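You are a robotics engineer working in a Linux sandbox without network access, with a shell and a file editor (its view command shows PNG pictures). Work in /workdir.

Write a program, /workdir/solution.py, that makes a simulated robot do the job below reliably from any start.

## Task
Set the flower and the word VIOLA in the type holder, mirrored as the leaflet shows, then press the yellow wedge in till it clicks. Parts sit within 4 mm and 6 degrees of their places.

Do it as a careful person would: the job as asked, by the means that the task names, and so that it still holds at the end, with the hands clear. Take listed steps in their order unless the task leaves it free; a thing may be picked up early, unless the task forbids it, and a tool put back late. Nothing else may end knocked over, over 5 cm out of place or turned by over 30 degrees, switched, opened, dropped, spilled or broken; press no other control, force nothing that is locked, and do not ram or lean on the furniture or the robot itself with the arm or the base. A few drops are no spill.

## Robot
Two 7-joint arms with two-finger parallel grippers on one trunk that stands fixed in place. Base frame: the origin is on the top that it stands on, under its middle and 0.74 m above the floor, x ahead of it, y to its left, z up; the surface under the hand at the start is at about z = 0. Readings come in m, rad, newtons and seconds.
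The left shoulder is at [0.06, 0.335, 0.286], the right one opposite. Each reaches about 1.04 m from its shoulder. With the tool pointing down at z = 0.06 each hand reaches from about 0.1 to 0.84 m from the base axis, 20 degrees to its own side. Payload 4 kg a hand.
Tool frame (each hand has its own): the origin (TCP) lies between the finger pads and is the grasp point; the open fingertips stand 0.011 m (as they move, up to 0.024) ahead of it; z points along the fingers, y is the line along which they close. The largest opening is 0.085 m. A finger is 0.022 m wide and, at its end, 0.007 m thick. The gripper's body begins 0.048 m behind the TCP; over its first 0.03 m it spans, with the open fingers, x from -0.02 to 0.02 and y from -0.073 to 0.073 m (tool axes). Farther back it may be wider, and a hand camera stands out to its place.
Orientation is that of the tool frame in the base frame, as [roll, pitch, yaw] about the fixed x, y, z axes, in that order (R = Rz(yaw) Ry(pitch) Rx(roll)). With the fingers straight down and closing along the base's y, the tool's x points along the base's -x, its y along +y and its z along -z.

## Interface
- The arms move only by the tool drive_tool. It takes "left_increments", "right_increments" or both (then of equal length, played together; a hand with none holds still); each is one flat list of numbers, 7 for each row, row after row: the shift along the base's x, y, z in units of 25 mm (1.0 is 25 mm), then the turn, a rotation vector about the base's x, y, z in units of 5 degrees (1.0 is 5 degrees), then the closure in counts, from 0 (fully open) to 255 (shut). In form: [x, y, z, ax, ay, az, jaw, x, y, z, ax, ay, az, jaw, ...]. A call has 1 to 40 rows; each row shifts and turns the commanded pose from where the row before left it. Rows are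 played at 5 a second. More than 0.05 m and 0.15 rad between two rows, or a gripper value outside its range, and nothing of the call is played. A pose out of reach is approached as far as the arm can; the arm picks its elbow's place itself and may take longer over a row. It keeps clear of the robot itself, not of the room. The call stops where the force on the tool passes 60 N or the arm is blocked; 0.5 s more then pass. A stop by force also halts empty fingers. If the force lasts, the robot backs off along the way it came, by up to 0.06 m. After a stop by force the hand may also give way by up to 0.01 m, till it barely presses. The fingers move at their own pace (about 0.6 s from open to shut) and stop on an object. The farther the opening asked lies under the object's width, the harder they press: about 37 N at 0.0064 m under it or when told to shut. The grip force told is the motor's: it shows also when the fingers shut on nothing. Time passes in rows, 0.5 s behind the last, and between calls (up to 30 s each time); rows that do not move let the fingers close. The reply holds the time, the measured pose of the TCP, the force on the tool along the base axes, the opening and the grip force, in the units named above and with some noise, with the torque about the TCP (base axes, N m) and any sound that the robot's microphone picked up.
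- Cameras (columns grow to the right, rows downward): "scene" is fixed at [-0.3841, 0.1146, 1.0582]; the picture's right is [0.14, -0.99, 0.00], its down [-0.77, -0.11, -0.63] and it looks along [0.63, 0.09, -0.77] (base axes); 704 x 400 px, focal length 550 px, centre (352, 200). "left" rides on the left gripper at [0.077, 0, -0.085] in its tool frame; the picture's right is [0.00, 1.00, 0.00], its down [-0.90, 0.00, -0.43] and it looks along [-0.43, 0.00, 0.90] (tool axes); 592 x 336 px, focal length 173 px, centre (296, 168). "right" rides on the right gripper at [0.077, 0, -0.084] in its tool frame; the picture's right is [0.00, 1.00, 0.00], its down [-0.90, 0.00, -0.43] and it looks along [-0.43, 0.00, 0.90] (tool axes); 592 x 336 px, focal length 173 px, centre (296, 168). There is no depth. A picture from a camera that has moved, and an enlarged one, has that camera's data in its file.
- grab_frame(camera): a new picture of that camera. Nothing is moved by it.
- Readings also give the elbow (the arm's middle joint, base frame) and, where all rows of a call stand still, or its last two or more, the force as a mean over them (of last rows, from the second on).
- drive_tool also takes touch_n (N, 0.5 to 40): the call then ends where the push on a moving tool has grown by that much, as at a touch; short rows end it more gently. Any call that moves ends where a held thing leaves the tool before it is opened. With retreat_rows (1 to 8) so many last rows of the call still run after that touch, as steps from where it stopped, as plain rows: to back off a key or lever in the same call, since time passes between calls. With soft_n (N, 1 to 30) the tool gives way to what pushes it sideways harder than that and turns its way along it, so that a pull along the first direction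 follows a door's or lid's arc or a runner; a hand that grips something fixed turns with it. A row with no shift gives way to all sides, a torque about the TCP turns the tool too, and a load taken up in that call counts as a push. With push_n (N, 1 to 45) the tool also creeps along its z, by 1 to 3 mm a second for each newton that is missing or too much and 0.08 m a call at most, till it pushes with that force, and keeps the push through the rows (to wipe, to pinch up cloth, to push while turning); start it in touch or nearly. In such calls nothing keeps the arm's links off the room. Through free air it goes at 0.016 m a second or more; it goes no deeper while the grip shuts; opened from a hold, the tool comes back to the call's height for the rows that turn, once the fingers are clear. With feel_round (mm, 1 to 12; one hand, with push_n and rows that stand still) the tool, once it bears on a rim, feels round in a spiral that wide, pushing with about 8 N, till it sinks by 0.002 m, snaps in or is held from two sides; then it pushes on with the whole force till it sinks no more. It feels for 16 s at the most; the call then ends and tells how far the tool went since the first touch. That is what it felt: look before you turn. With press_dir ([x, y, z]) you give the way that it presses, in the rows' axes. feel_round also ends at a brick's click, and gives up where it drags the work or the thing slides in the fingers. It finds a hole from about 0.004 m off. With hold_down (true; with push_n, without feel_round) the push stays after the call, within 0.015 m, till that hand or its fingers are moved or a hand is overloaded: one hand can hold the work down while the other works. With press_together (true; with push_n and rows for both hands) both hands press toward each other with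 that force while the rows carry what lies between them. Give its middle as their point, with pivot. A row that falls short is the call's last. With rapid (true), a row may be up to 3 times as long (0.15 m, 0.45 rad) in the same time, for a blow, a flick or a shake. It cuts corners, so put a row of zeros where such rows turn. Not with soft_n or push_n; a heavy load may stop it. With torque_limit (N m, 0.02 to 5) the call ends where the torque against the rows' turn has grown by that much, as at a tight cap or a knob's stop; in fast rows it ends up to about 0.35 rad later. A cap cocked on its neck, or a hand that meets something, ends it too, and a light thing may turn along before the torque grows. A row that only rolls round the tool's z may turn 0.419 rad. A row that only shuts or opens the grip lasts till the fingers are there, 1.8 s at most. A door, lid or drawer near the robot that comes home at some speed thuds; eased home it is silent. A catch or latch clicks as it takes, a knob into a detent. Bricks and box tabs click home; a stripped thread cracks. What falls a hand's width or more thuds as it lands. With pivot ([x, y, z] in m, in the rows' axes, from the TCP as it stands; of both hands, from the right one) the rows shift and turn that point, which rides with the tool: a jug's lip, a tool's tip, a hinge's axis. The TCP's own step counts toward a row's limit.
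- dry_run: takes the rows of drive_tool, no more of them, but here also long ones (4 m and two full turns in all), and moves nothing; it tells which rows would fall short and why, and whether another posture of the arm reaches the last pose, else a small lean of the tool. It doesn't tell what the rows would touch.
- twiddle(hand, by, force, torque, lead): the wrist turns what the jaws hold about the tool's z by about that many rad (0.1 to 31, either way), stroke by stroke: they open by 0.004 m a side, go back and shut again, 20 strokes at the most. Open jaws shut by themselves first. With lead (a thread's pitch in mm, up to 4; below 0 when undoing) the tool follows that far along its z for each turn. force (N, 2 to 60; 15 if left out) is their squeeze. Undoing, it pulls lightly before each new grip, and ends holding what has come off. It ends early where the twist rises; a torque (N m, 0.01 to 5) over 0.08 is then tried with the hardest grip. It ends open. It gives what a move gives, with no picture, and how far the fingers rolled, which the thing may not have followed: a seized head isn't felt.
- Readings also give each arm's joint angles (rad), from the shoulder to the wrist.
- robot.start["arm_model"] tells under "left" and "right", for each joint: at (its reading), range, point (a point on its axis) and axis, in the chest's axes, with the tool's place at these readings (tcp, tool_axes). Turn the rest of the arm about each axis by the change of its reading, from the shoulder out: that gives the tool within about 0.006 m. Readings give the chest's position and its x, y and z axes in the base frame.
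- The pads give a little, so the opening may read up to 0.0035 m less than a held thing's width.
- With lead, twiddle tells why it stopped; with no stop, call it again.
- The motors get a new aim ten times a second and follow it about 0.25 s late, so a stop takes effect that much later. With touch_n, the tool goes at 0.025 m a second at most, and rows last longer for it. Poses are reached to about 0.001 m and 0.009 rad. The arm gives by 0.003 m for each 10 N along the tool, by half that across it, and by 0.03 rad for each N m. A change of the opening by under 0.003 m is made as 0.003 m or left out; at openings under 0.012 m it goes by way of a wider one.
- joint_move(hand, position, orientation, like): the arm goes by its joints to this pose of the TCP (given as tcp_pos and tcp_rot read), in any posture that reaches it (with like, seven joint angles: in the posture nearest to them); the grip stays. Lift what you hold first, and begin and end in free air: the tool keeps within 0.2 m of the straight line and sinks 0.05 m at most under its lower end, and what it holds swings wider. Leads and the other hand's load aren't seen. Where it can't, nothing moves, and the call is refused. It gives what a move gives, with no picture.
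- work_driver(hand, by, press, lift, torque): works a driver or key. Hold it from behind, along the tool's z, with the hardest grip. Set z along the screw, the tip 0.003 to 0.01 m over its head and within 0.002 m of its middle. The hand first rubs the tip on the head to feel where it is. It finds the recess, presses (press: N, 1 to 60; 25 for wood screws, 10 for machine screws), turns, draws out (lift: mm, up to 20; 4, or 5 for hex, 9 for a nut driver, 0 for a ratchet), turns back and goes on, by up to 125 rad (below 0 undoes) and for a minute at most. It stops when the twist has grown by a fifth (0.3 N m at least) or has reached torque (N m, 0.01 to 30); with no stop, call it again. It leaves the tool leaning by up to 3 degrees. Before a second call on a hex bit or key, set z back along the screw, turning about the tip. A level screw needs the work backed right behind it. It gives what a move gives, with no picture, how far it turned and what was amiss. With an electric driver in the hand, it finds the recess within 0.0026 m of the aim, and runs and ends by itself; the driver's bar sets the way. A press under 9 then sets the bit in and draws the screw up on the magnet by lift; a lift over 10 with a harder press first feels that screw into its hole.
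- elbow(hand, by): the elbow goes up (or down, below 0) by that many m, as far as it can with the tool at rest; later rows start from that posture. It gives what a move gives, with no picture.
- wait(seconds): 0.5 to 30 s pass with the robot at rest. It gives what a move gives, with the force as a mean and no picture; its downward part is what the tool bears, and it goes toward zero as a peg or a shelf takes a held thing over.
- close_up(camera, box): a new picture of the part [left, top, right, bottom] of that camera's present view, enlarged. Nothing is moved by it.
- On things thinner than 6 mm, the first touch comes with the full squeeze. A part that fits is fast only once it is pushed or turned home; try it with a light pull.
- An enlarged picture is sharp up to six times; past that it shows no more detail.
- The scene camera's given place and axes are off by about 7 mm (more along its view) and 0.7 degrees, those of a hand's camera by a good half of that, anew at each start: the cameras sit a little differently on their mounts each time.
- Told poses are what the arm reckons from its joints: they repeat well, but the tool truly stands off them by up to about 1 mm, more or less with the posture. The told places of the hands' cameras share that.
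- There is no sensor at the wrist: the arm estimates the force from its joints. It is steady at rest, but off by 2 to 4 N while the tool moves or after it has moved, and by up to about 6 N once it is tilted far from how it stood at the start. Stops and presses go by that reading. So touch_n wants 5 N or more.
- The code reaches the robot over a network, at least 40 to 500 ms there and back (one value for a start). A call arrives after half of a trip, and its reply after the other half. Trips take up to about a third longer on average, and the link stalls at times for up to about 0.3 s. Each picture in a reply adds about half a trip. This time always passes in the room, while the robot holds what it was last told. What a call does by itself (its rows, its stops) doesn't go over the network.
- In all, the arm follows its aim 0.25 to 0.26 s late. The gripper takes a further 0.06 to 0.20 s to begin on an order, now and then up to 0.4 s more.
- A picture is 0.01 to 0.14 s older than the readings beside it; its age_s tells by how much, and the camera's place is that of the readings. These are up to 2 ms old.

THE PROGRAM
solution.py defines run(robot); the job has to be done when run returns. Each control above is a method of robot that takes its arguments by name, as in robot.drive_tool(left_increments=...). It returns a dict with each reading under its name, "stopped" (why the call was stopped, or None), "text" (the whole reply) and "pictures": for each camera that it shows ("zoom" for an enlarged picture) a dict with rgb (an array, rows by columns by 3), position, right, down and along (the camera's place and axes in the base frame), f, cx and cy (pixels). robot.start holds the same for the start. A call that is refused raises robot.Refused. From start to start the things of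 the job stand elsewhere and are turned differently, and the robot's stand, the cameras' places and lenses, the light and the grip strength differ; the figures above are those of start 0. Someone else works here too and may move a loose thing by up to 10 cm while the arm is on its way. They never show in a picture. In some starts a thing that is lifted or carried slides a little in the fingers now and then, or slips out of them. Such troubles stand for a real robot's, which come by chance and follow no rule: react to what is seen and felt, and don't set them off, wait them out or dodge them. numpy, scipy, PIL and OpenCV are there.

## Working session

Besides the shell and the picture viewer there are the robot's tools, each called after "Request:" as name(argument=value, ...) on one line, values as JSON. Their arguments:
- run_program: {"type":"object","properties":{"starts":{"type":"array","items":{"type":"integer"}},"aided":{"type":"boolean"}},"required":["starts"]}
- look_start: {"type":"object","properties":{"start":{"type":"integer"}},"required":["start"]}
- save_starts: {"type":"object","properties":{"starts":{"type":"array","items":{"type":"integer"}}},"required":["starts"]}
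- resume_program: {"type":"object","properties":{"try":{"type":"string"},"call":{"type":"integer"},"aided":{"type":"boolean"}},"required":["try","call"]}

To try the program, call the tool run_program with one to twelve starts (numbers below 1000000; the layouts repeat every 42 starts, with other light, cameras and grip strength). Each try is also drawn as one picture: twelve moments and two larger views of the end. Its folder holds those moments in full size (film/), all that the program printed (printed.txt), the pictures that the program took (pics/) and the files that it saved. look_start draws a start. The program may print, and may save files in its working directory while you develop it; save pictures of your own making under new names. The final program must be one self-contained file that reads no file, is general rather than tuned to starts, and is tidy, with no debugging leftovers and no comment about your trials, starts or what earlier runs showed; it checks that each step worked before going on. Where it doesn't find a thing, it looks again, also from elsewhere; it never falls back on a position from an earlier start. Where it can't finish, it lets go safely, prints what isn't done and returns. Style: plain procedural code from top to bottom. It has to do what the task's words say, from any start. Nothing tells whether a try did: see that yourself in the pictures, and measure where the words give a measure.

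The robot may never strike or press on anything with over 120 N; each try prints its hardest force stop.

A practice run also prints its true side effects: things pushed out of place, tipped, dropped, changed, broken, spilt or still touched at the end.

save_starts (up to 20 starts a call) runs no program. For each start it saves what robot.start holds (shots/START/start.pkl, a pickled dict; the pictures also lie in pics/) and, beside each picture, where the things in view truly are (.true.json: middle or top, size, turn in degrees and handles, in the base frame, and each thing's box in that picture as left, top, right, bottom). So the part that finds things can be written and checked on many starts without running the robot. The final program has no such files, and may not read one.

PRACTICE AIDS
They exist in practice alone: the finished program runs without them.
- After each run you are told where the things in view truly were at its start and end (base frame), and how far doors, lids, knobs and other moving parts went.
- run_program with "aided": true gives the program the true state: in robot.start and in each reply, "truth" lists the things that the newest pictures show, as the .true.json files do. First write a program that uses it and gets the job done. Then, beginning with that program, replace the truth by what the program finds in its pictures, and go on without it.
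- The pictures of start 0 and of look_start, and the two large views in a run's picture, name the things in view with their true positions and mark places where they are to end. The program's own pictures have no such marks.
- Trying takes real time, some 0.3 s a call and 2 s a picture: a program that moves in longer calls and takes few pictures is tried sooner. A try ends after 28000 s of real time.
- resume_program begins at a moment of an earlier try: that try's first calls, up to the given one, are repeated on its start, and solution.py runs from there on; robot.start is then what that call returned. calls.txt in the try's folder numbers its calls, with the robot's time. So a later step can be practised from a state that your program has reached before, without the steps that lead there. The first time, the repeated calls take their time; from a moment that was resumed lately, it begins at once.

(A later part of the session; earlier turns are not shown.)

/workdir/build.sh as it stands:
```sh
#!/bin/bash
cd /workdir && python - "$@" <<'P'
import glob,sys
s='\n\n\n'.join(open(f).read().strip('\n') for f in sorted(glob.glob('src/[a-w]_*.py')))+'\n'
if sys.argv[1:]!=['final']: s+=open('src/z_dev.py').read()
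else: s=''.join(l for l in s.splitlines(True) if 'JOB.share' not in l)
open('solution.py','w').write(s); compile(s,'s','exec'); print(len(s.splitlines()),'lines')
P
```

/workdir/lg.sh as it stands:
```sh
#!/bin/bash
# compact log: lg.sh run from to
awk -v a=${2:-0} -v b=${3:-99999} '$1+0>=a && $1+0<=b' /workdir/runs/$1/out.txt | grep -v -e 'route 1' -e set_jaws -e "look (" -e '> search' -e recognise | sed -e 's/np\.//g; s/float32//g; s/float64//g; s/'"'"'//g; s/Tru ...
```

Request:
run_program(starts=[66,70,71,72,73,84,85,86,87,88,89,90], aided=true)

```text
start 66: the program ran to its end; ended at 341 s after 234 calls; force stops 0; side effects: none; picture: runs/026_start66/film.png
truly, at the start (base frame, m): type holder middle [0.314, 0.283, 0.014], turned -129.0 degrees; flower block middle [0.202, 0.349, 0.013], turned 67.0 degrees; letter v block middle [0.263, 0.438, 0.013], turned 123.0 degrees; letter i block middle [0.402, 0.205, 0.013], turned 53.0 degrees; letter o block middle [0.307, 0.14, 0.013], turned 154.0 degrees; letter l block middle [0.299, 0.399, 0.013], turned -93.0 degrees; letter a block middle [0.171, 0.166, 0.013], turned 68.0 degrees; yellow wedge middle [0.351, 0.192, 0.008], turned 136.0 degrees; leaflet middle [0.602, 0.003, 0.133], turned -142.0 degrees; letter t block middle [0.437, 0.398, 0.013], turned -131.0 degrees; letter f block middle [0.14, 0.1, 0.013], turned -141.0 degrees
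truly, at the end (base frame, m): type holder middle [0.314, 0.283, 0.014], turned -129.0 degrees; flower block middle [0.279, 0.239, 0.029], turned -129.0 degrees; letter v block middle [0.292, 0.256, 0.029], turned -129.0 degrees; letter i block middle [0.303, 0.268, 0.029], turned 51.0 degrees; letter o block middle [0.314, 0.282, 0.029], turned -129.0 degrees; letter l block middle [0.326, 0.298, 0.029], turned -129.0 degrees; letter a block middle [0.338, 0.313, 0.029], turned -129.0 degrees; yellow wedge middle [0.352, 0.329, 0.031], turned 51.0 degrees
The line is set and the wedge has clicked.

start 70: the program ran to its end; ended at 382 s after 246 calls; force stops 0; side effects: none; picture: runs/026_start70/film.png
truly, at the start (base frame, m): type holder middle [0.203, 0.154, 0.014], turned -98.0 degrees; flower block middle [0.309, 0.194, 0.013], turned -147.0 degrees; letter v block middle [0.314, 0.139, 0.013], turned 125.0 degrees; letter i block middle [0.234, -0.075, 0.013], turned -177.0 degrees; letter o block middle [0.181, 0.438, 0.013], turned 81.0 degrees; letter l block middle [0.117, 0.157, 0.013], turned 85.0 degrees; letter a block middle [0.085, 0.029, 0.013], turned -76.0 degrees; yellow wedge middle [0.068, 0.139, 0.008], turned -84.0 degrees; leaflet middle [0.505, 0.252, 0.133], turned -92.0 degrees; letter f block middle [0.178, -0.03, 0.013], turned -96.0 degrees; letter t block middle [0.178, 0.39, 0.013], turned -86.0 degrees
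truly, at the end (base frame, m): type holder middle [0.203, 0.154, 0.014], turned -98.0 degrees; flower block middle [0.195, 0.098, 0.029], turned -98.0 degrees; letter v block middle [0.198, 0.119, 0.029], turned -98.0 degrees; letter i block middle [0.2, 0.135, 0.029], turned -98.0 degrees; letter o block middle [0.202, 0.153, 0.029], turned -98.0 degrees; letter l block middle [0.205, 0.173, 0.029], turned -98.0 degrees; letter a block middle [0.207, 0.192, 0.029], turned -98.0 degrees; yellow wedge middle [0.21, 0.212, 0.031], turned 82.0 degrees
The line is set and the wedge has clicked.

start 71: the program ran to its end; ended at 411 s after 256 calls; force stops 0; side effects: none; picture: runs/026_start71/film.png
truly, at the start (base frame, m): type holder middle [0.275, 0.501, 0.014], turned -24.0 degrees; flower block middle [0.28, 0.202, 0.013], turned -122.0 degrees; letter v block middle [0.248, 0.095, 0.013], turned -92.0 degrees; letter i block middle [0.161, 0.022, 0.013], turned 72.0 degrees; letter o block middle [0.176, 0.155, 0.013], turned -151.0 degrees; letter l block middle [0.423, 0.191, 0.013], turned -68.0 degrees; letter a block middle [0.09, 0.084, 0.013], turned 11.0 degrees; yellow wedge middle [0.293, 0.384, 0.008], turned -76.0 degrees; leaflet middle [0.584, 0.052, 0.133], turned -89.0 degrees; letter t block middle [0.178, 0.39, 0.013], turned -86.0 degrees; letter f block middle [0.178, -0.03, 0.013], turned -96.0 degrees
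truly, at the end (base frame, m): type holder middle [0.275, 0.501, 0.014], turned -24.0 degrees; flower block middle [0.327, 0.478, 0.029], turned -24.0 degrees; letter v block middle [0.307, 0.487, 0.029], turned -24.0 degrees; letter i block middle [0.292, 0.493, 0.029], turned 156.0 degrees; letter o block middle [0.276, 0.5, 0.029], turned 156.0 degrees; letter l block middle [0.258, 0.509, 0.029], turned -24.0 degrees; letter a block middle [0.24, 0.516, 0.029], turned -24.0 degrees; yellow wedge middle [0.221, 0.525, 0.031], turned 155.0 degrees
The line is set and the wedge has clicked.

start 72: the program ran to its end; ended at 459 s after 241 calls; force stops 0; side effects: none; picture: runs/026_start72/film.png
truly, at the start (base frame, m): type holder middle [0.166, -0.128, 0.014], turned -106.0 degrees; flower block middle [0.291, -0.047, 0.013], turned -17.0 degrees; letter v block middle [0.304, -0.221, 0.013], turned 116.0 degrees; letter i block middle [0.334, -0.143, 0.013], turned 92.0 degrees; letter o block middle [0.036, -0.245, 0.013], turned -169.0 degrees; letter l block middle [0.288, -0.138, 0.013], turned -124.0 degrees; letter a block middle [0.234, -0.31, 0.013], turned 15.0 degrees; yellow wedge middle [0.252, 0.066, 0.008], turned -109.0 degrees; leaflet middle [0.535, -0.095, 0.133], turned -103.0 degrees; letter f block middle [0.178, -0.38, 0.013], turned -96.0 degrees
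truly, at the end (base frame, m): type holder middle [0.166, -0.128, 0.014], turned -106.0 degrees; flower block middle [0.15, -0.182, 0.029], turned -106.0 degrees; letter v block middle [0.156, -0.161, 0.029], turned -106.0 degrees; letter i block middle [0.161, -0.145, 0.029], turned -106.0 degrees; letter o block middle [0.166, -0.129, 0.029], turned -106.0 degrees; letter l block middle [0.172, -0.109, 0.029], turned -106.0 degrees; letter a block middle [0.177, -0.091, 0.029], turned -106.0 degrees; yellow wedge middle [0.183, -0.071, 0.031], turned 74.0 degrees
The line is set and the wedge has clicked.

start 73: the program ran to its end; ended at 343 s after 242 calls; force stops 0; side effects: none; picture: runs/026_start73/film.png
truly, at the start (base frame, m): type holder middle [0.223, 0.022, 0.014], turned -108.0 degrees; flower block middle [0.306, 0.246, 0.013], turned -91.0 degrees; letter v block middle [0.293, 0.18, 0.013], turned -106.0 degrees; letter i block middle [0.37, 0.202, 0.013], turned 86.0 degrees; letter o block middle [0.45, 0.279, 0.013], turned 139.0 degrees; letter l block middle [0.325, -0.069, 0.013], turned 153.0 degrees; letter a block middle [0.398, 0.031, 0.013], turned -22.0 degrees; yellow wedge middle [0.309, -0.216, 0.008], turned 17.0 degrees; leaflet middle [0.583, -0.047, 0.133], turned -93.0 degrees; letter f block middle [0.228, -0.13, 0.013], turned -96.0 degrees; letter t block middle [0.228, 0.29, 0.013], turned -86.0 degrees
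truly, at the end (base frame, m): type holder middle [0.223, 0.022, 0.014], turned -108.0 degrees; flower block middle [0.205, -0.031, 0.029], turned -108.0 degrees; letter v block middle [0.212, -0.011, 0.029], turned -108.0 degrees; letter i block middle [0.217, 0.005, 0.029], turned 72.0 degrees; letter o block middle [0.222, 0.021, 0.029], turned 72.0 degrees; letter l block middle [0.229, 0.04, 0.029], turned -108.0 degrees; letter a block middle [0.234, 0.059, 0.029], turned -108.0 degrees; yellow wedge middle [0.241, 0.079, 0.031], turned 72.0 degrees
The line is set and the wedge has clicked.

start 84: the program ran to its end; ended at 373 s after 217 calls; force stops 0; side effects: none; picture: runs/026_start84/film.png
truly, at the start (base frame, m): type holder middle [0.308, 0.234, 0.014], turned -132.0 degrees; flower block middle [0.416, 0.234, 0.013], turned 175.0 degrees; letter v block middle [0.363, 0.163, 0.013], turned 55.0 degrees; letter i block middle [0.286, 0.096, 0.013], turned -150.0 degrees; letter o block middle [0.461, 0.166, 0.013], turned 60.0 degrees; letter l block middle [0.185, 0.266, 0.013], turned 13.0 degrees; letter a block middle [0.21, 0.057, 0.013], turned -108.0 degrees; yellow wedge middle [0.374, 0.421, 0.008], turned -67.0 degrees; letter t block middle [0.437, 0.398, 0.013], turned -131.0 degrees; leaflet middle [0.567, 0.051, 0.133], turned -140.0 degrees; letter f block middle [0.14, 0.1, 0.013], turned -141.0 degrees
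truly, at the end (base frame, m): type holder middle [0.308, 0.234, 0.014], turned -132.0 degrees; flower block middle [0.271, 0.192, 0.029], turned -132.0 degrees; letter v block middle [0.285, 0.208, 0.029], turned -132.0 degrees; letter i block middle [0.296, 0.22, 0.029], turned -132.0 degrees; letter o block middle [0.308, 0.233, 0.029], turned 48.0 degrees; letter l block middle [0.321, 0.248, 0.029], turned -132.0 degrees; letter a block middle [0.333, 0.263, 0.029], turned -132.0 degrees; yellow wedge middle [0.348, 0.278, 0.031], turned 48.0 degrees
The line is set and the wedge has clicked.

start 85: the program ran to its end; ended at 363 s after 230 calls; force stops 0; side effects: none; picture: runs/026_start85/film.png
truly, at the start (base frame, m): type holder middle [0.293, 0.128, 0.014], turned 36.0 degrees; flower block middle [0.359, 0.335, 0.013], turned 13.0 degrees; letter v block middle [0.2, 0.323, 0.013], turned 129.0 degrees; letter i block middle [0.317, 0.368, 0.013], turned -40.0 degrees; letter o block middle [0.383, 0.251, 0.013], turned 35.0 degrees; letter l block middle [0.239, 0.232, 0.013], turned -123.0 degrees; letter a block middle [0.083, 0.142, 0.013], turned -68.0 degrees; yellow wedge middle [0.23, 0.403, 0.008], turned -9.0 degrees; letter t block middle [0.437, 0.397, 0.013], turned -131.0 degrees; leaflet middle [0.604, 0.063, 0.133], turned -129.0 degrees; letter f block middle [0.14, 0.1, 0.013], turned -141.0 degrees
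truly, at the end (base frame, m): type holder middle [0.293, 0.128, 0.014], turned 36.0 degrees; flower block middle [0.339, 0.161, 0.029], turned 37.0 degrees; letter v block middle [0.321, 0.148, 0.029], turned 37.0 degrees; letter i block middle [0.307, 0.139, 0.029], turned -143.0 degrees; letter o block middle [0.293, 0.128, 0.029], turned 37.0 degrees; letter l block middle [0.277, 0.116, 0.029], turned 37.0 degrees; letter a block middle [0.262, 0.105, 0.029], turned 37.0 degrees; yellow wedge middle [0.245, 0.092, 0.031], turned 36.0 degrees
The line is set and the wedge has clicked.

start 86: the program ran to its end; ended at 414 s after 253 calls; force stops 0; side effects: none; picture: runs/026_start86/film.png
truly, at the start (base frame, m): type holder middle [0.153, -0.058, 0.014], turned -92.0 degrees; flower block middle [0.378, -0.002, 0.013], turned -21.0 degrees; letter v block middle [0.257, 0.09, 0.013], turned -11.0 degrees; letter i block middle [0.086, -0.249, 0.013], turned 154.0 degrees; letter o block middle [0.239, -0.258, 0.013], turned -34.0 degrees; letter l block middle [0.157, -0.379, 0.013], turned -145.0 degrees; letter a block middle [0.289, -0.061, 0.013], turned -156.0 degrees; yellow wedge middle [0.238, -0.176, 0.008], turned 0.0 degrees; leaflet middle [0.546, -0.091, 0.133], turned -84.0 degrees; letter f block middle [0.178, -0.28, 0.013], turned -96.0 degrees
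truly, at the end (base frame, m): type holder middle [0.153, -0.058, 0.014], turned -92.0 degrees; flower block middle [0.15, -0.115, 0.029], turned -92.0 degrees; letter v block middle [0.151, -0.093, 0.029], turned -92.0 degrees; letter i block middle [0.152, -0.077, 0.029], turned 88.0 degrees; letter o block middle [0.153, -0.059, 0.029], turned -92.0 degrees; letter l block middle [0.154, -0.039, 0.029], turned -92.0 degrees; letter a block middle [0.155, -0.02, 0.029], turned -92.0 degrees; yellow wedge middle [0.155, 0.001, 0.031], turned -92.0 degrees
The line is set and the wedge has clicked.

start 87: the program ran to its end; ended at 329 s after 225 calls; force stops 0; side effects: none; picture: runs/026_start87/film.png
truly, at the start (base frame, m): type holder middle [0.14, 0.035, 0.014], turned -89.0 degrees; flower block middle [0.181, 0.292, 0.013], turned -130.0 degrees; letter v block middle [0.243, 0.071, 0.013], turned 16.0 degrees; letter i block middle [0.23, 0.001, 0.013], turned -117.0 degrees; letter o block middle [0.367, 0.179, 0.013], turned -47.0 degrees; letter l block middle [0.272, -0.189, 0.013], turned 74.0 degrees; letter a block middle [0.163, -0.108, 0.013], turned 92.0 degrees; yellow wedge middle [0.38, 0.118, 0.008], turned -131.0 degrees; leaflet middle [0.548, -0.03, 0.133], turned -85.0 degrees; letter f block middle [0.228, -0.23, 0.013], turned -96.0 degrees
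truly, at the end (base frame, m): type holder middle [0.14, 0.034, 0.014], turned -89.0 degrees; flower block middle [0.141, -0.022, 0.029], turned -89.0 degrees; letter v block middle [0.141, 0.0, 0.029], turned -89.0 degrees; letter i block middle [0.141, 0.016, 0.029], turned -89.0 degrees; letter o block middle [0.14, 0.034, 0.029], turned -89.0 degrees; letter l block middle [0.14, 0.054, 0.029], turned -89.0 degrees; letter a block middle [0.139, 0.073, 0.029], turned -89.0 degrees; yellow wedge middle [0.139, 0.094, 0.031], turned 92.0 degrees
The line is set and the wedge has clicked.

start 88: the program ran to its end; ended at 401 s after 249 calls; force stops 0; side effects: none; picture: runs/026_start88/film.png
truly, at the start (base frame, m): type holder middle [0.19, 0.112, 0.014], turned -96.0 degrees; flower block middle [0.089, 0.121, 0.013], turned -172.0 degrees; letter v block middle [0.35, 0.345, 0.013], turned -35.0 degrees; letter i block middle [0.372, 0.182, 0.013], turned -156.0 degrees; letter o block middle [0.197, 0.272, 0.013], turned 76.0 degrees; letter l block middle [0.302, 0.158, 0.013], turned -27.0 degrees; letter a block middle [0.317, 0.252, 0.013], turned 160.0 degrees; yellow wedge middle [0.092, -0.019, 0.008], turned -1.0 degrees; leaflet middle [0.529, 0.087, 0.133], turned -94.0 degrees; letter f block middle [0.178, -0.08, 0.013], turned -96.0 degrees; letter t block middle [0.178, 0.34, 0.013], turned -86.0 degrees
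truly, at the end (base frame, m): type holder middle [0.19, 0.112, 0.014], turned -96.0 degrees; flower block middle [0.184, 0.056, 0.029], turned -96.0 degrees; letter v block middle [0.186, 0.078, 0.029], turned -96.0 degrees; letter i block middle [0.188, 0.094, 0.029], turned -96.0 degrees; letter o block middle [0.19, 0.112, 0.029], turned 84.0 degrees; letter l block middle [0.192, 0.132, 0.029], turned -96.0 degrees; letter a block middle [0.194, 0.151, 0.029], turned -96.0 degrees; yellow wedge middle [0.196, 0.171, 0.031], turned -95.0 degrees
The line is set and the wedge has clicked.

start 89: the program ran to its end; ended at 436 s after 294 calls; force stops 0; side effects: none; picture: runs/026_start89/film.png
truly, at the start (base frame, m): type holder middle [0.32, -0.164, 0.014], turned -180.0 degrees; flower block middle [0.202, -0.022, 0.013], turned -30.0 degrees; letter v block middle [0.194, 0.203, 0.013], turned 4.0 degrees; letter i block middle [0.373, -0.254, 0.013], turned 153.0 degrees; letter o block middle [0.281, -0.002, 0.013], turned -54.0 degrees; letter l block middle [0.256, 0.089, 0.013], turned 79.0 degrees; letter a block middle [0.323, -0.254, 0.013], turned 82.0 degrees; yellow wedge middle [0.079, -0.107, 0.008], turned 145.0 degrees; leaflet middle [0.574, -0.102, 0.133], turned -91.0 degrees; letter t block middle [0.178, 0.14, 0.013], turned -86.0 degrees; letter f block middle [0.178, -0.28, 0.013], turned -96.0 degrees
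truly, at the end (base frame, m): type holder middle [0.32, -0.164, 0.014], turned -180.0 degrees; flower block middle [0.264, -0.164, 0.029], turned -180.0 degrees; letter v block middle [0.285, -0.163, 0.029], turned -180.0 degrees; letter i block middle [0.302, -0.164, 0.029], turned -180.0 degrees; letter o block middle [0.319, -0.164, 0.029], turned 0.0 degrees; letter l block middle [0.339, -0.164, 0.029], turned -180.0 degrees; letter a block middle [0.359, -0.164, 0.029], turned -179.0 degrees; yellow wedge middle [0.379, -0.164, 0.031], turned -179.0 degrees
The line is set and the wedge has clicked.

start 90: the program ran to its end; ended at 724 s after 389 calls; force stops 0; side effects: none; picture: runs/026_start90/film.png
truly, at the start (base frame, m): type holder middle [0.271, 0.225, 0.014], turned -134.0 degrees; flower block middle [0.469, 0.221, 0.013], turned 118.0 degrees; letter v block middle [0.407, 0.186, 0.013], turned -90.0 degrees; letter i block middle [0.187, 0.104, 0.013], turned 70.0 degrees; letter o block middle [0.52, 0.317, 0.013], turned 105.0 degrees; letter l block middle [0.233, 0.052, 0.013], turned -87.0 degrees; letter a block middle [0.326, 0.108, 0.013], turned 13.0 degrees; yellow wedge middle [0.202, 0.295, 0.008], turned 55.0 degrees; leaflet middle [0.516, 0.013, 0.133], turned -143.0 degrees; letter t block middle [0.437, 0.398, 0.013], turned -131.0 degrees; letter f block middle [0.14, 0.1, 0.013], turned -141.0 degrees
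truly, at the end (base frame, m): type holder middle [0.271, 0.225, 0.014], turned -134.0 degrees; flower block middle [0.232, 0.184, 0.029], turned -134.0 degrees; letter v block middle [0.247, 0.199, 0.029], turned -134.0 degrees; letter i block middle [0.259, 0.211, 0.029], turned 46.0 degrees; letter o block middle [0.271, 0.224, 0.029], turned 46.0 degrees; letter l block middle [0.285, 0.238, 0.029], turned -134.0 degrees; letter a block middle [0.298, 0.252, 0.029], turned -134.0 degrees; yellow wedge middle [0.312, 0.267, 0.031], turned -133.0 degrees
The line is set and the wedge has clicked.
```

```bash
cd /workdir; python sm.py 026 | sed -E 's/>inspect( ok\([^)]*\)){7}/>inspect7/; s/>inspect( ok\([^)]*\))*/>insp/g' | cut -c1-1100
```

```text
026_start66  fr0:-0.7/-0.0 Vl-20:1.2/0.0 Ir0:-0.2/-0.33
  146:O[r 10] SLIP notravel noseat 161:[r 10] h0.2 ok(-0.31) Lr20:-1.2/0.0 Ar-10:-0.5/-0.34
  245:w[r -40>50] notake 255:[l -40>50] h1.6 294:[l 10] SLIP notake 303:[l 10] h1.5 ok(0.0) >press_wedge {['heard: snap']} >insp7 >let_go END t341.3 cpu36
026_start70  fr0:-0.3/-0.33 Vr0:0.3/-0.0 Ir0:0.1/-0.0 Ol30:-0.6/-0.3 Lr0:0.1/-0.33
  213:A[rx 20>20] h-0.5 252:[r 0] h-0.5 ok(-0.33)
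  283:w[r 0>0] h-0.5 304:[r -40>50] h2.9 338:[r 0] h0.9 ok(0.0) >press_wedge {['heard: snap']} >insp7 >let_go END t382.1 cpu37
026_start71 
  26:f[l 0] SLIP notravel noseat 60:[l -40>50] h1.3 99:[l 0] h-0.4 ok(0.0) Vl-10:-0.3/-0.34 Il0:-0.0/-1.62 Ol-30:0.2/0.0 Ll0:-0.1/-0.97 Al20:-0.4/-0.3
  304:w[lx 10>10] h0.1 329:[l -40>50] h2.4 370:[l 0] h0.8 ok(0.0) >press_wedge {['heard: snap']} >insp7 >let_go END t411.2 cpu37
026_start72  {['left hand out of reach, approached as far as the} fl0:-2.0/0.0
  85:V[l 0] notake 100:[l 0] notake 111:[l 0] h-0.6 ok(-0.98) Il0:-0.5/-0.33
  193:O[lx -20>-20] notravel notake 197:[lx -30>-30] h0.6 233:[l 0] h-0.5 ok(0.33) Ll0:-0.9/0.33 Al0:-1.8/-0.0
  342:w[r -40>50] h2.1 397:[l 0] h0.9 ok(0.0) >press_wedge {['heard: snap']} >insp7 >let_go END t458.6 cpu42
026_start73  fr0:-0.4/0.0 Vr0:-0.7/-0.34 Il0:-0.1/0.0 Ol0:-1.3/-0.33 Ll0:-0.5/-0.33 Al0:-0.8/-0.0
  216:w[lx 0>0] h0.2 241:[l -40>50] REFUSED h0.6 278:[r 0] SLIP notravel noseat 302:[r 0] h0.8 ok(0.0) >press_wedge {['heard: snap']} >insp7 >let_go END t342.6 cpu36
026_start84  fr0:-0.4/-0.0 Vr0:-0.4/-0.66 Ir0:0.7/-0.32
  145:O[r 0] notake 166:[r 10] notake 169:[r 10] h0.2 ok(-0.63) Lr-10:-0.5/-0.69 Ar0:-0.0/-0.0
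  275:w[l -40>50] slid(-0.5,-3.0,-0) h-0.7 325:[l 10] h1.0 ok(0.0) >press_wedge {['heard: snap']} >insp7 >let_go END t372.7 cpu28
026_start85  fl0:-1.0/-0.0 Vr20:0.3/-0.31 Il0:-0.8/0.01 Ol0:-0.5/0.33 Lr0:-0.2/-0.0 Ar0:0.2/-0.0
  246:w[rx 10>10] h-0.0 279:[l -40>50] h2.0 323:[l 0] h0.4 ok(0.0) >press_wedge {['heard: snap']} >insp7 >let_go END t362.8 cpu36
026_start86  fl0:0.7/-0.0 Vl0:-0.7/-0.65
  107:I[lx -20>-20] h0.6 141:[l 0] slid(0.0,2.5,-0) h1.5 ok(-0.97)
  173:O[l 0] SLIP notravel noseat 187:[l 0] h-0.6 ok(-0.33) Ll-10:0.3/-0.35 Ar0:-0.2/0.0
  292:w[l 50>-40] SLIP h33.0 nodown 333:[l -40>50] h1.7 370:[l 0] h1.4 ok(0.0) >press_wedge {['heard: snap']} >insp7 >let_go END t414.2 cpu47
026_start87  fr0:-0.7/0.33 Vr0:-0.5/-0.33 Ir0:-0.2/-0.33 Ol0:-0.3/-0.33 Ll0:-0.2/-0.33 Al-10:-0.1/0.0
  219:w[lx 0>0] h0.2 243:[l -40>50] h1.7 281:[r 0] h1.1 ok(0.0) >press_wedge {['heard: snap']} >insp7 >let_go END t328.7 cpu29
026_start88  fr0:-0.1/-0.0 Vl-10:-1.4/-0.34 Ir0:-0.7/0.0
  146:O[r 0] notake 158:[r 10] notake 170:[r -20] h-1.1 ok(-0.37) Lr0:0.5/0.0 Ar0:-0.4/0.32
  271:w[l 20>20] h0.2 306:[l -40>50] slid(-3.0,-0.0,12) h1.7 349:[r 0] h1.0 ok(0.0) >press_wedge {['heard: snap']} >insp7 >let_go END t401.3 cpu36
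026_start89 
  25:f[l 0] SLIP h32.7 noseat 68:[lx 0 BLIND45] >put_aside h4.1 >review >insp 97:[l 0] SLIP notake 115:[l 0] h0.2 ok(-0.0) Vr0:0.7/0.0 Ir0:-0.5/-0.33 Or0:0.1/0.0
  235:L[r 0] SLIP notake 246:[r -40>50] h-1.2 281:[r 0] h-0.4 ok(-0.0) Al0:-0.8/-0.0
  355:w[l -40>50] h1.3 388:[r 0] h0.6 ok(0.0) >press_wedge {['heard: snap']} >insp7 >let_go END t435.9 cpu48
026_start90  fr0:-0.5/0.0
  85:V[r 0] SLIP notake 104:[l -40>50] REFUSED REFUSED REFUSED REFUSED REFUSED REFUSED notravel nodown >put_aside SLIP notravel nodown notravel NOFIT notravel 178:[lx -20>-20] h0.5 216:[l -40>50] h1.2 252:[r 10] notake 273:[r 20] h-0.4 ok(-0.92) Ir0:-0.4/-0.33
  337:O[l 10] SLIP notravel noseat 362:[rx 0 BLIND45] >put_aside h0.8 >review >insp 414:[lx -40>50] h2.4 456:[lx -40>50] h2.1 498:[l 10] h-0.2 ok(0.0) Lr0:-0.7/-0.0 Ar0:-0.5/-0.33
  619:w[r 50>-40] h-0.7 666:[l 0] h0.1 ok(0.0) >press_wedge {['heard: snap']} >insp7 >let_go END t723.5 cpu54
```

View /workdir/runs/026_start90/film.png

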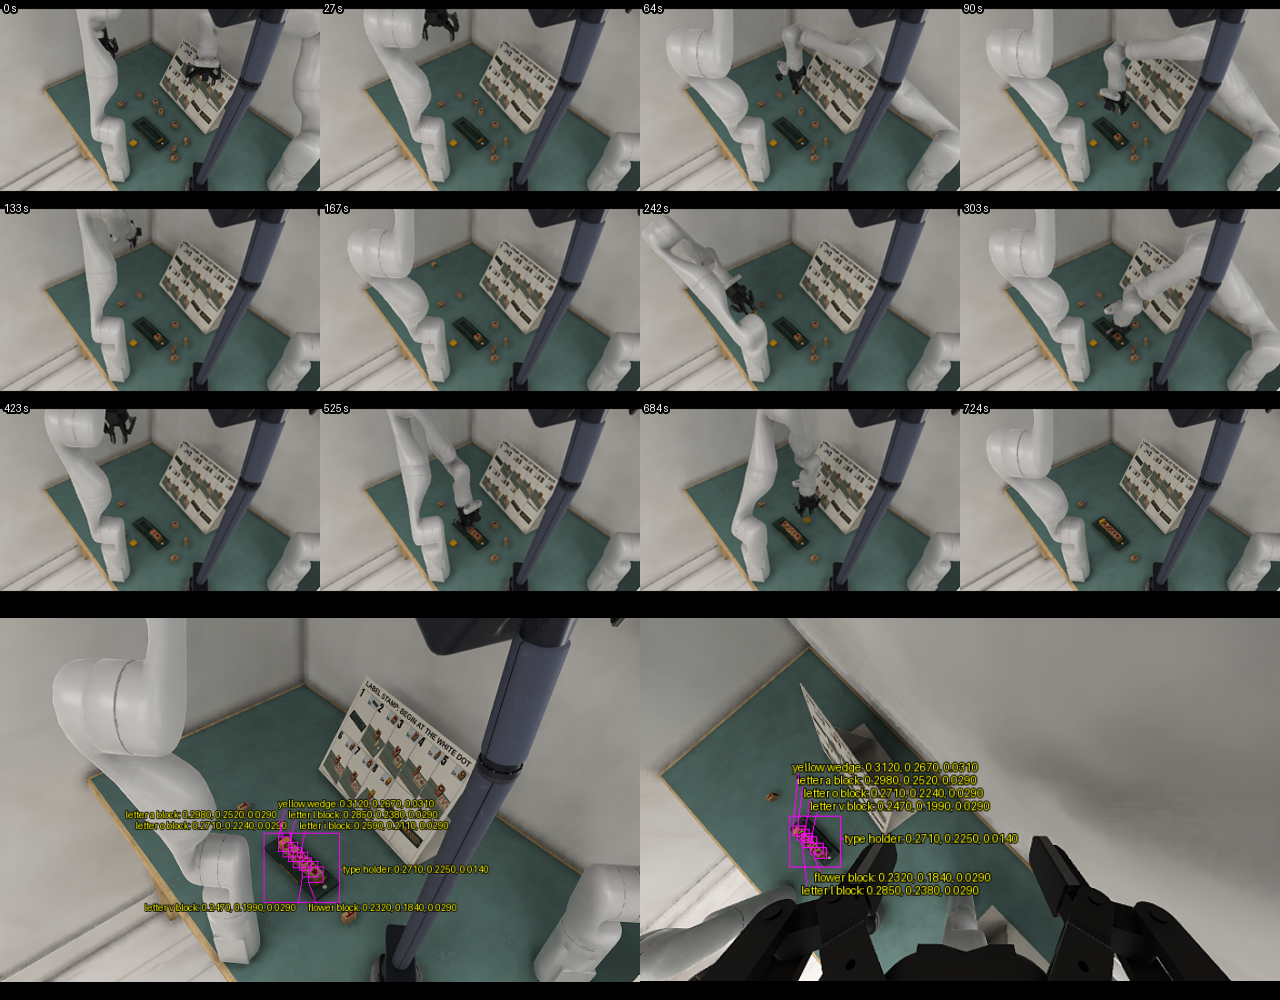

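```bash
cd /workdir && W=230 ./lg.sh 026_start90 100 180 | head -70; echo; W=230 ./lg.sh 026_start72 20 70 | head -50
```

```text
 102.2    TEXT drive_tool [stopped in row 3 (right hand): the held thing left the tool; the commanded pose is now the measured one]
 104.0 drive (r, z115.8, err, [-0.4, 0.0, 0.1], F, [0.1, -0.8, -1.5], gap, 0.0, STOP, {}) 
 104.0 take (V, False_) 
 104.0 identify [407.0, 213.0] False None [(V, (406.7 212.0 10.3|-89.7 -90.0 0.0), 0.95, TE(-0.3 0.0|0.3) z11.0)]
 104.0 next_move (V, left, STAGE, 28, -40, 50, (406.7 212.0 10.3|-89.7 -90.0 0.0), (350.0 400.0 11.8|0.0 0.0 -90.0), 3.7) 
 109.7 route 2 
 115.2 travel (r, True, [0.0, -0.3, 0.0, 1.2, 0.0, 1.7, 0.0], (341.1 -328.8 618.4|-179.8 -31.0 -0.2)) 
 119.0 travel (l, True, [-0.27, 0.6, 0.0, 2.15, -0.94, 0.87, -0.51], (406.0 225.2 106.3|179.8 40.1 90.2)) 
 119.0 identify [406.0, 216.0] False None [(V, (406.2 211.5 10.3|-90.1 -90.0 0.0), 0.81, TE(-0.8 -0.5|-0.1) z11.0)]
 124.6 drive (l, z26.8, err, [-0.3, -0.3, -0.7], F, [2.4, -0.9, -0.8], gap, 0.0372, , {touch_n: 7}) 
 128.9 take (V, True) 
 128.9 travel (r, True, [0.0, -0.3, 0.0, 1.2, 0.0, 1.7, 0.0], (341.6 -328.6 618.2|-179.8 -31.0 -0.1)) 
 128.9 route 2 
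 132.2 REFUSED joint_move it found no way there; nothing moved
 132.2 route 2 
 132.2 REFUSED joint_move it found no way there; nothing moved
 132.2 REFUSED joint_move it found no way there; nothing moved
 132.2 route 2 
 132.2 REFUSED joint_move it found no way there; nothing moved
 132.2 REFUSED joint_move it found no way there; nothing moved
 132.2 route 2 
 132.2 REFUSED joint_move it found no way there; nothing moved
 132.2 travel (l, False, [0.56, 0.69, 0.0, 2.21, -2.27, -1.01, 0.24], (665.6 350.7 288.5|130.4 6.8 94.8)) 
 132.2 set_down False 
 132.2 > put_aside ()
 132.2 travel (r, True, [0.0, -0.3, 0.0, 1.2, 0.0, 1.7, 0.0], (341.5 -328.6 618.2|-179.8 -31.0 -0.1)) 
 132.2    TEXT joint_move [heard: thud, stopped (left hand): the held thing left the tool; the commanded pose is now the measured one]
 132.2    DQ [ 0.09 -0.06 -0.03 -0.03 -0.12 -0.15 -0.04]
 136.8 travel (l, False, [-0.54, 0.67, 0.34, 2.0, -0.69, 1.21, -0.22], (615.8 386.4 200.4|143.6 12.1 86.9)) 
 136.8 set_down False 
 136.8 identify [773.0, 515.0] False None []
 136.8 travel (r, True, [0.0, -0.3, 0.0, 1.2, 0.0, 1.7, 0.0], (341.4 -328.6 618.3|-179.8 -31.0 -0.1)) 
 144.8 travel (l, True, [0.0, -0.1, 0.0, 1.35, 0.0, 1.9, 0.0], (313.2 329.3 494.1|179.7 0.5 0.1)) 
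 144.8 fit_holder (True, [0.69, 12.0], (271.5 221.9 0.0|0.0 -0.0 -133.9), TE(0.5 -3.1|0.1) z14.0) 
 144.8 fit_holder (True, [0.68, 12.0], (271.4 221.9 0.0|0.0 -0.0 -133.8), TE(0.4 -3.1|0.2) z14.0) 
 144.8 identify [-316.0, -118.0] False None []
 149.7 travel (l, True, [0.0, -0.3, 0.0, 1.2, 0.0, 1.7, 0.0], (341.7 328.7 618.5|-180.0 -31.1 0.0)) 
 149.7 route None 
 149.7 route None 
 149.7 route None 
 149.7 route None 
 149.7 route None 
 149.7 route None 
 149.7 travel (r, False, [0.0, -0.1, 0.0, 1.35, 0.0, 1.9, 0.0], (341.5 -328.5 618.2|-179.8 -31.0 -0.1)) 
 149.7 travel (r, True, [0.0, -0.3, 0.0, 1.2, 0.0, 1.7, 0.0], (341.5 -328.5 618.2|-179.8 -31.0 -0.1)) 
 152.5 travel (l, True, [0.7, -0.1, 0.0, 1.7, 0.0, 1.7, 0.0], (229.8 185.7 389.5|180.0 8.8 -40.0)) 
 152.5 fit_holder (True, [0.82, 12.0], (270.3 222.3 -0.0|0.0 -0.0 -133.9), TE(-0.7 -2.7|0.1) z14.0) 
 152.5 fit_holder (True, [0.82, 12.0], (270.3 222.3 -0.0|0.0 -0.0 -133.9), TE(-0.7 -2.7|0.1) z14.0) 
 152.5 identify [648.0, 707.0] False None []
 158.2 travel (l, True, [0.0, -0.3, 0.0, 1.2, 0.0, 1.7, 0.0], (341.2 328.7 618.4|179.9 -31.0 -0.1)) 
 161.0 travel (r, True, [0.7, -0.1, 0.0, 1.7, 0.0, 1.7, 0.0], (229.8 -184.5 389.4|179.9 9.2 40.2)) 
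 161.0 fit_holder (False_, [0.16, -16.0], (55.0 -30.0 0.0|0.0 0.0 120.0), TE(-216.0 -255.0|74.0) z14.0) 
 161.0 identify [-245.0, -179.0] True None []
 166.8 travel (r, True, [0.0, -0.3, 0.0, 1.2, 0.0, 1.7, 0.0], (341.0 -329.2 618.2|-179.9 -30.8 0.1)) 
 169.1 travel (l, True, [-0.5, -0.2, 0.0, 1.7, 0.0, 1.8, 0.0], (219.3 416.1 414.9|-179.9 9.1 28.7)) 
 169.1 fit_holder (True, [0.84, 12.0], (272.3 223.6 0.0|0.0 0.0 -133.8), TE(1.3 -1.4|0.2) z14.0) 
 169.1 fit_holder (True, [0.84, 12.0], (272.3 223.6 0.0|0.0 0.0 -133.8), TE(1.3 -1.4|0.2) z14.0) 
 173.0 travel (l, True, [0.0, -0.3, 0.0, 1.2, 0.0, 1.7, 0.0], (341.3 329.0 618.7|179.9 -30.9 0.0)) 
 173.0 route None 
 173.0 route None 
 173.0 route None 
 173.0 route None 
 173.0 route None 
 173.0 route None 
 173.0 travel (r, False, [-0.5, -0.2, 0.0, 1.7, 0.0, 1.8, 0.0], (341.3 -328.9 617.5|-179.9 -30.8 0.2)) 
 173.0 travel (r, True, [0.0, -0.3, 0.0, 1.2, 0.0, 1.7, 0.0], (341.3 -328.9 617.5|-179.9 -30.8 0.2)) 
 178.3 travel (l, True, [0.5, 0.1, 0.0, 1.6, 0.0, 2.0, 1.5], (225.8 238.0 401.7|148.0 2.1 -115.3)) 
 178.3 fit_holder (True, [0.68, 12.0], (267.6 223.3 0.0|0.0 0.0 -133.9), TE(-3.4 -1.7|0.1) z14.0) 
 178.3 fit_holder (True, [0.68, 12.0], (267.6 223.3 0.0|0.0 0.0 -133.9), TE(-3.4 -1.7|0.1) z14.0) 
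 178.3 identify [766.0, 514.0] False None [(V, (768.8 516.5 10.2|148.5 -90.0 0.0), 0.98, TE(-8.2 -1.5|85.5) z11.0)]

  21.5 travel (r, True, [0.0, -0.3, 0.0, 1.2, 0.0, 1.7, 0.0], (341.1 -328.5 617.3|-179.9 -31.3 -0.2)) 
  21.5 travel (l, True, [0.0, -0.3, 0.0, 1.2, 0.0, 1.7, 0.0], (341.9 328.8 618.2|-179.9 -31.1 -0.4)) 
  21.5 travel (r, True, [0.0, -0.3, 0.0, 1.2, 0.0, 1.7, 0.0], (341.1 -328.5 617.3|-179.9 -31.3 -0.2)) 
  21.5 calibrate (left, True, (3.1 -0.2 -2.7|0.4 0.1 -0.0)) 
  25.1 travel (l, True, [0.0, -0.1, 0.0, 1.35, 0.0, 1.9, 0.0], (313.5 328.1 493.7|-180.0 0.4 0.1)) 
  25.1 calibrate (right, True, (5.2 -1.9 0.0|0.2 -0.1 -0.1)) 
  29.3 travel (r, True, [0.0, -0.1, 0.0, 1.35, 0.0, 1.9, 0.0], (313.5 -328.5 493.7|179.8 0.6 0.2)) 
  29.3 fit_holder (True, [0.83, 6.57], (171.3 -124.9 -0.0|0.0 0.0 -106.3), TE(5.3 3.1|-0.3) z14.0) 
  29.3 fit_holder (True, [0.82, 8.0], (171.3 -124.9 -0.0|0.0 0.0 -106.3), TE(5.3 3.1|-0.3) z14.0) 
  29.3 identify [258.0, 70.0] True None [(wedge, (256.7 67.3 7.8|-109.5 -90.0 0.0), 0.93, TE(4.7 1.3|-0.5) z8.0)]
  29.3 identify [183.0, 42.0] False None [(T, (182.5 41.8 11.8|-0.0 -0.0 -86.4), 0.66, )]
  29.3 identify [291.0, -47.0] False None [(flower, (290.6 -47.4 11.8|0.0 0.0 -16.9), 0.87, TE(-0.4 -0.4|0.1) z13.0)]
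  29.3 identify [304.0, -221.0] False None [(V, (303.4 -221.4 11.8|0.0 -0.0 117.3), 0.82, TE(-0.6 -0.4|1.3) z13.0)]
  29.3 identify [288.0, -138.0] False None [(L, (287.5 -138.4 11.8|-0.0 -0.0 -124.2), 0.86, TE(-0.5 -0.4|-0.2) z13.0)]
  29.3 identify [233.0, -310.0] False None [(A, (233.7 -310.9 11.8|-0.0 0.0 15.5), 0.82, TE(-0.3 -0.9|0.5) z13.0)]
  29.3 identify [334.0, -143.0] False None [(I, (334.1 -143.5 11.8|0.0 -0.0 93.0), 0.84, TE(0.1 -0.5|1.0) z13.0)]
  29.3 identify [36.0, -245.0] False None [(O, (35.2 -245.5 11.8|-0.0 -0.0 -169.0), 0.78, TE(-0.8 -0.5|0.0) z13.0)]
  29.3 identify [178.0, -380.0] False None [(F, (177.5 -380.2 11.8|-0.0 -0.0 -96.4), 0.81, )]
  29.3 next_move (flower, left, sets, 28, 0, 0, (290.6 -47.4 11.8|0.0 0.0 -16.9), (155.6 -178.6 28.0|0.0 0.0 -106.3), 1.5) 
  49.5 travel (r, True, [0.0, -0.3, 0.0, 1.2, 0.0, 1.7, 0.0], (341.8 -329.0 618.1|-179.9 -30.9 0.0)) 
  55.0 travel (l, True, [1.02, 0.54, 0.0, 1.8, -0.0, 0.79, -0.72], (290.5 -47.8 115.5|179.9 0.0 -16.7)) 
  55.0 identify [292.0, -47.0] False None [(flower, (292.0 -47.4 11.8|0.0 0.0 -16.6), 0.88, TE(1.0 -0.4|0.4) z13.0)]
  60.6 drive (l, z35.8, err, [-0.3, 0.7, -0.6], F, [0.5, 0.7, -0.3], gap, 0.0372, , {touch_n: 7}) 
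  65.0 take (flower, True) 
  65.0 travel (r, True, [0.0, -0.3, 0.0, 1.2, 0.0, 1.7, 0.0], (342.1 -329.0 617.6|-179.9 -30.9 0.0)) 
  69.6 travel (l, True, [1.38, 0.66, 0.0, 1.51, -0.0, 0.97, 0.47], (155.4 -178.5 132.1|-180.0 0.2 -106.1)) 
  69.6 measure_held ([0.89, (-2.0 -0.0 -1.5|0.0 -0.0 0.0)], TE(0.0 0.5|-0.2) z110.0) 
  69.6 fit_holder (True, [0.6, 10.0], (165.4 -129.4 -0.0|0.0 0.0 -105.7), TE(-0.6 -1.4|0.3) z14.0) 
```

```bash
cd /workdir && ./build.sh final && awk 'length>120 {print FNR": "length}' solution.py; grep -n "open(\|pickle\|truth\|dbg\|JOB.share" solution.py; grep -n "#" solution.py | grep -v "\-\-\-\-" ; md5sum solution.py; cp solution.py /tmp/solution_final_v1.py
```

```text
1447 lines
26:# The parts: the line from the white dot on, the sizes (with the spare letters), the raised faces.
46:# The holder: the channel's floor, the top of its walls, the face of its brass stop.
49:# The robot. Balls (x, y, z, radius in the tool frame) wrap the gripper; a finger's y counts from its pad.
61:# Handling: the height of the look before each descent, the height from which that goes straight down,
62:# the play of the open jaws, and the gap left to the neighbour when a block is lowered.
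65:# The map of the room, the heights of what stands in it, and how far at least the leaflet leans back.
69:# What a pixel can show, and how well that (columns) suits what should be there (rows).
6460534add4bd41f6708ae4b90482364  solution.pygrep: warning: stray \ before -
grep: warning: stray \ before -
grep: warning: stray \ before -
```

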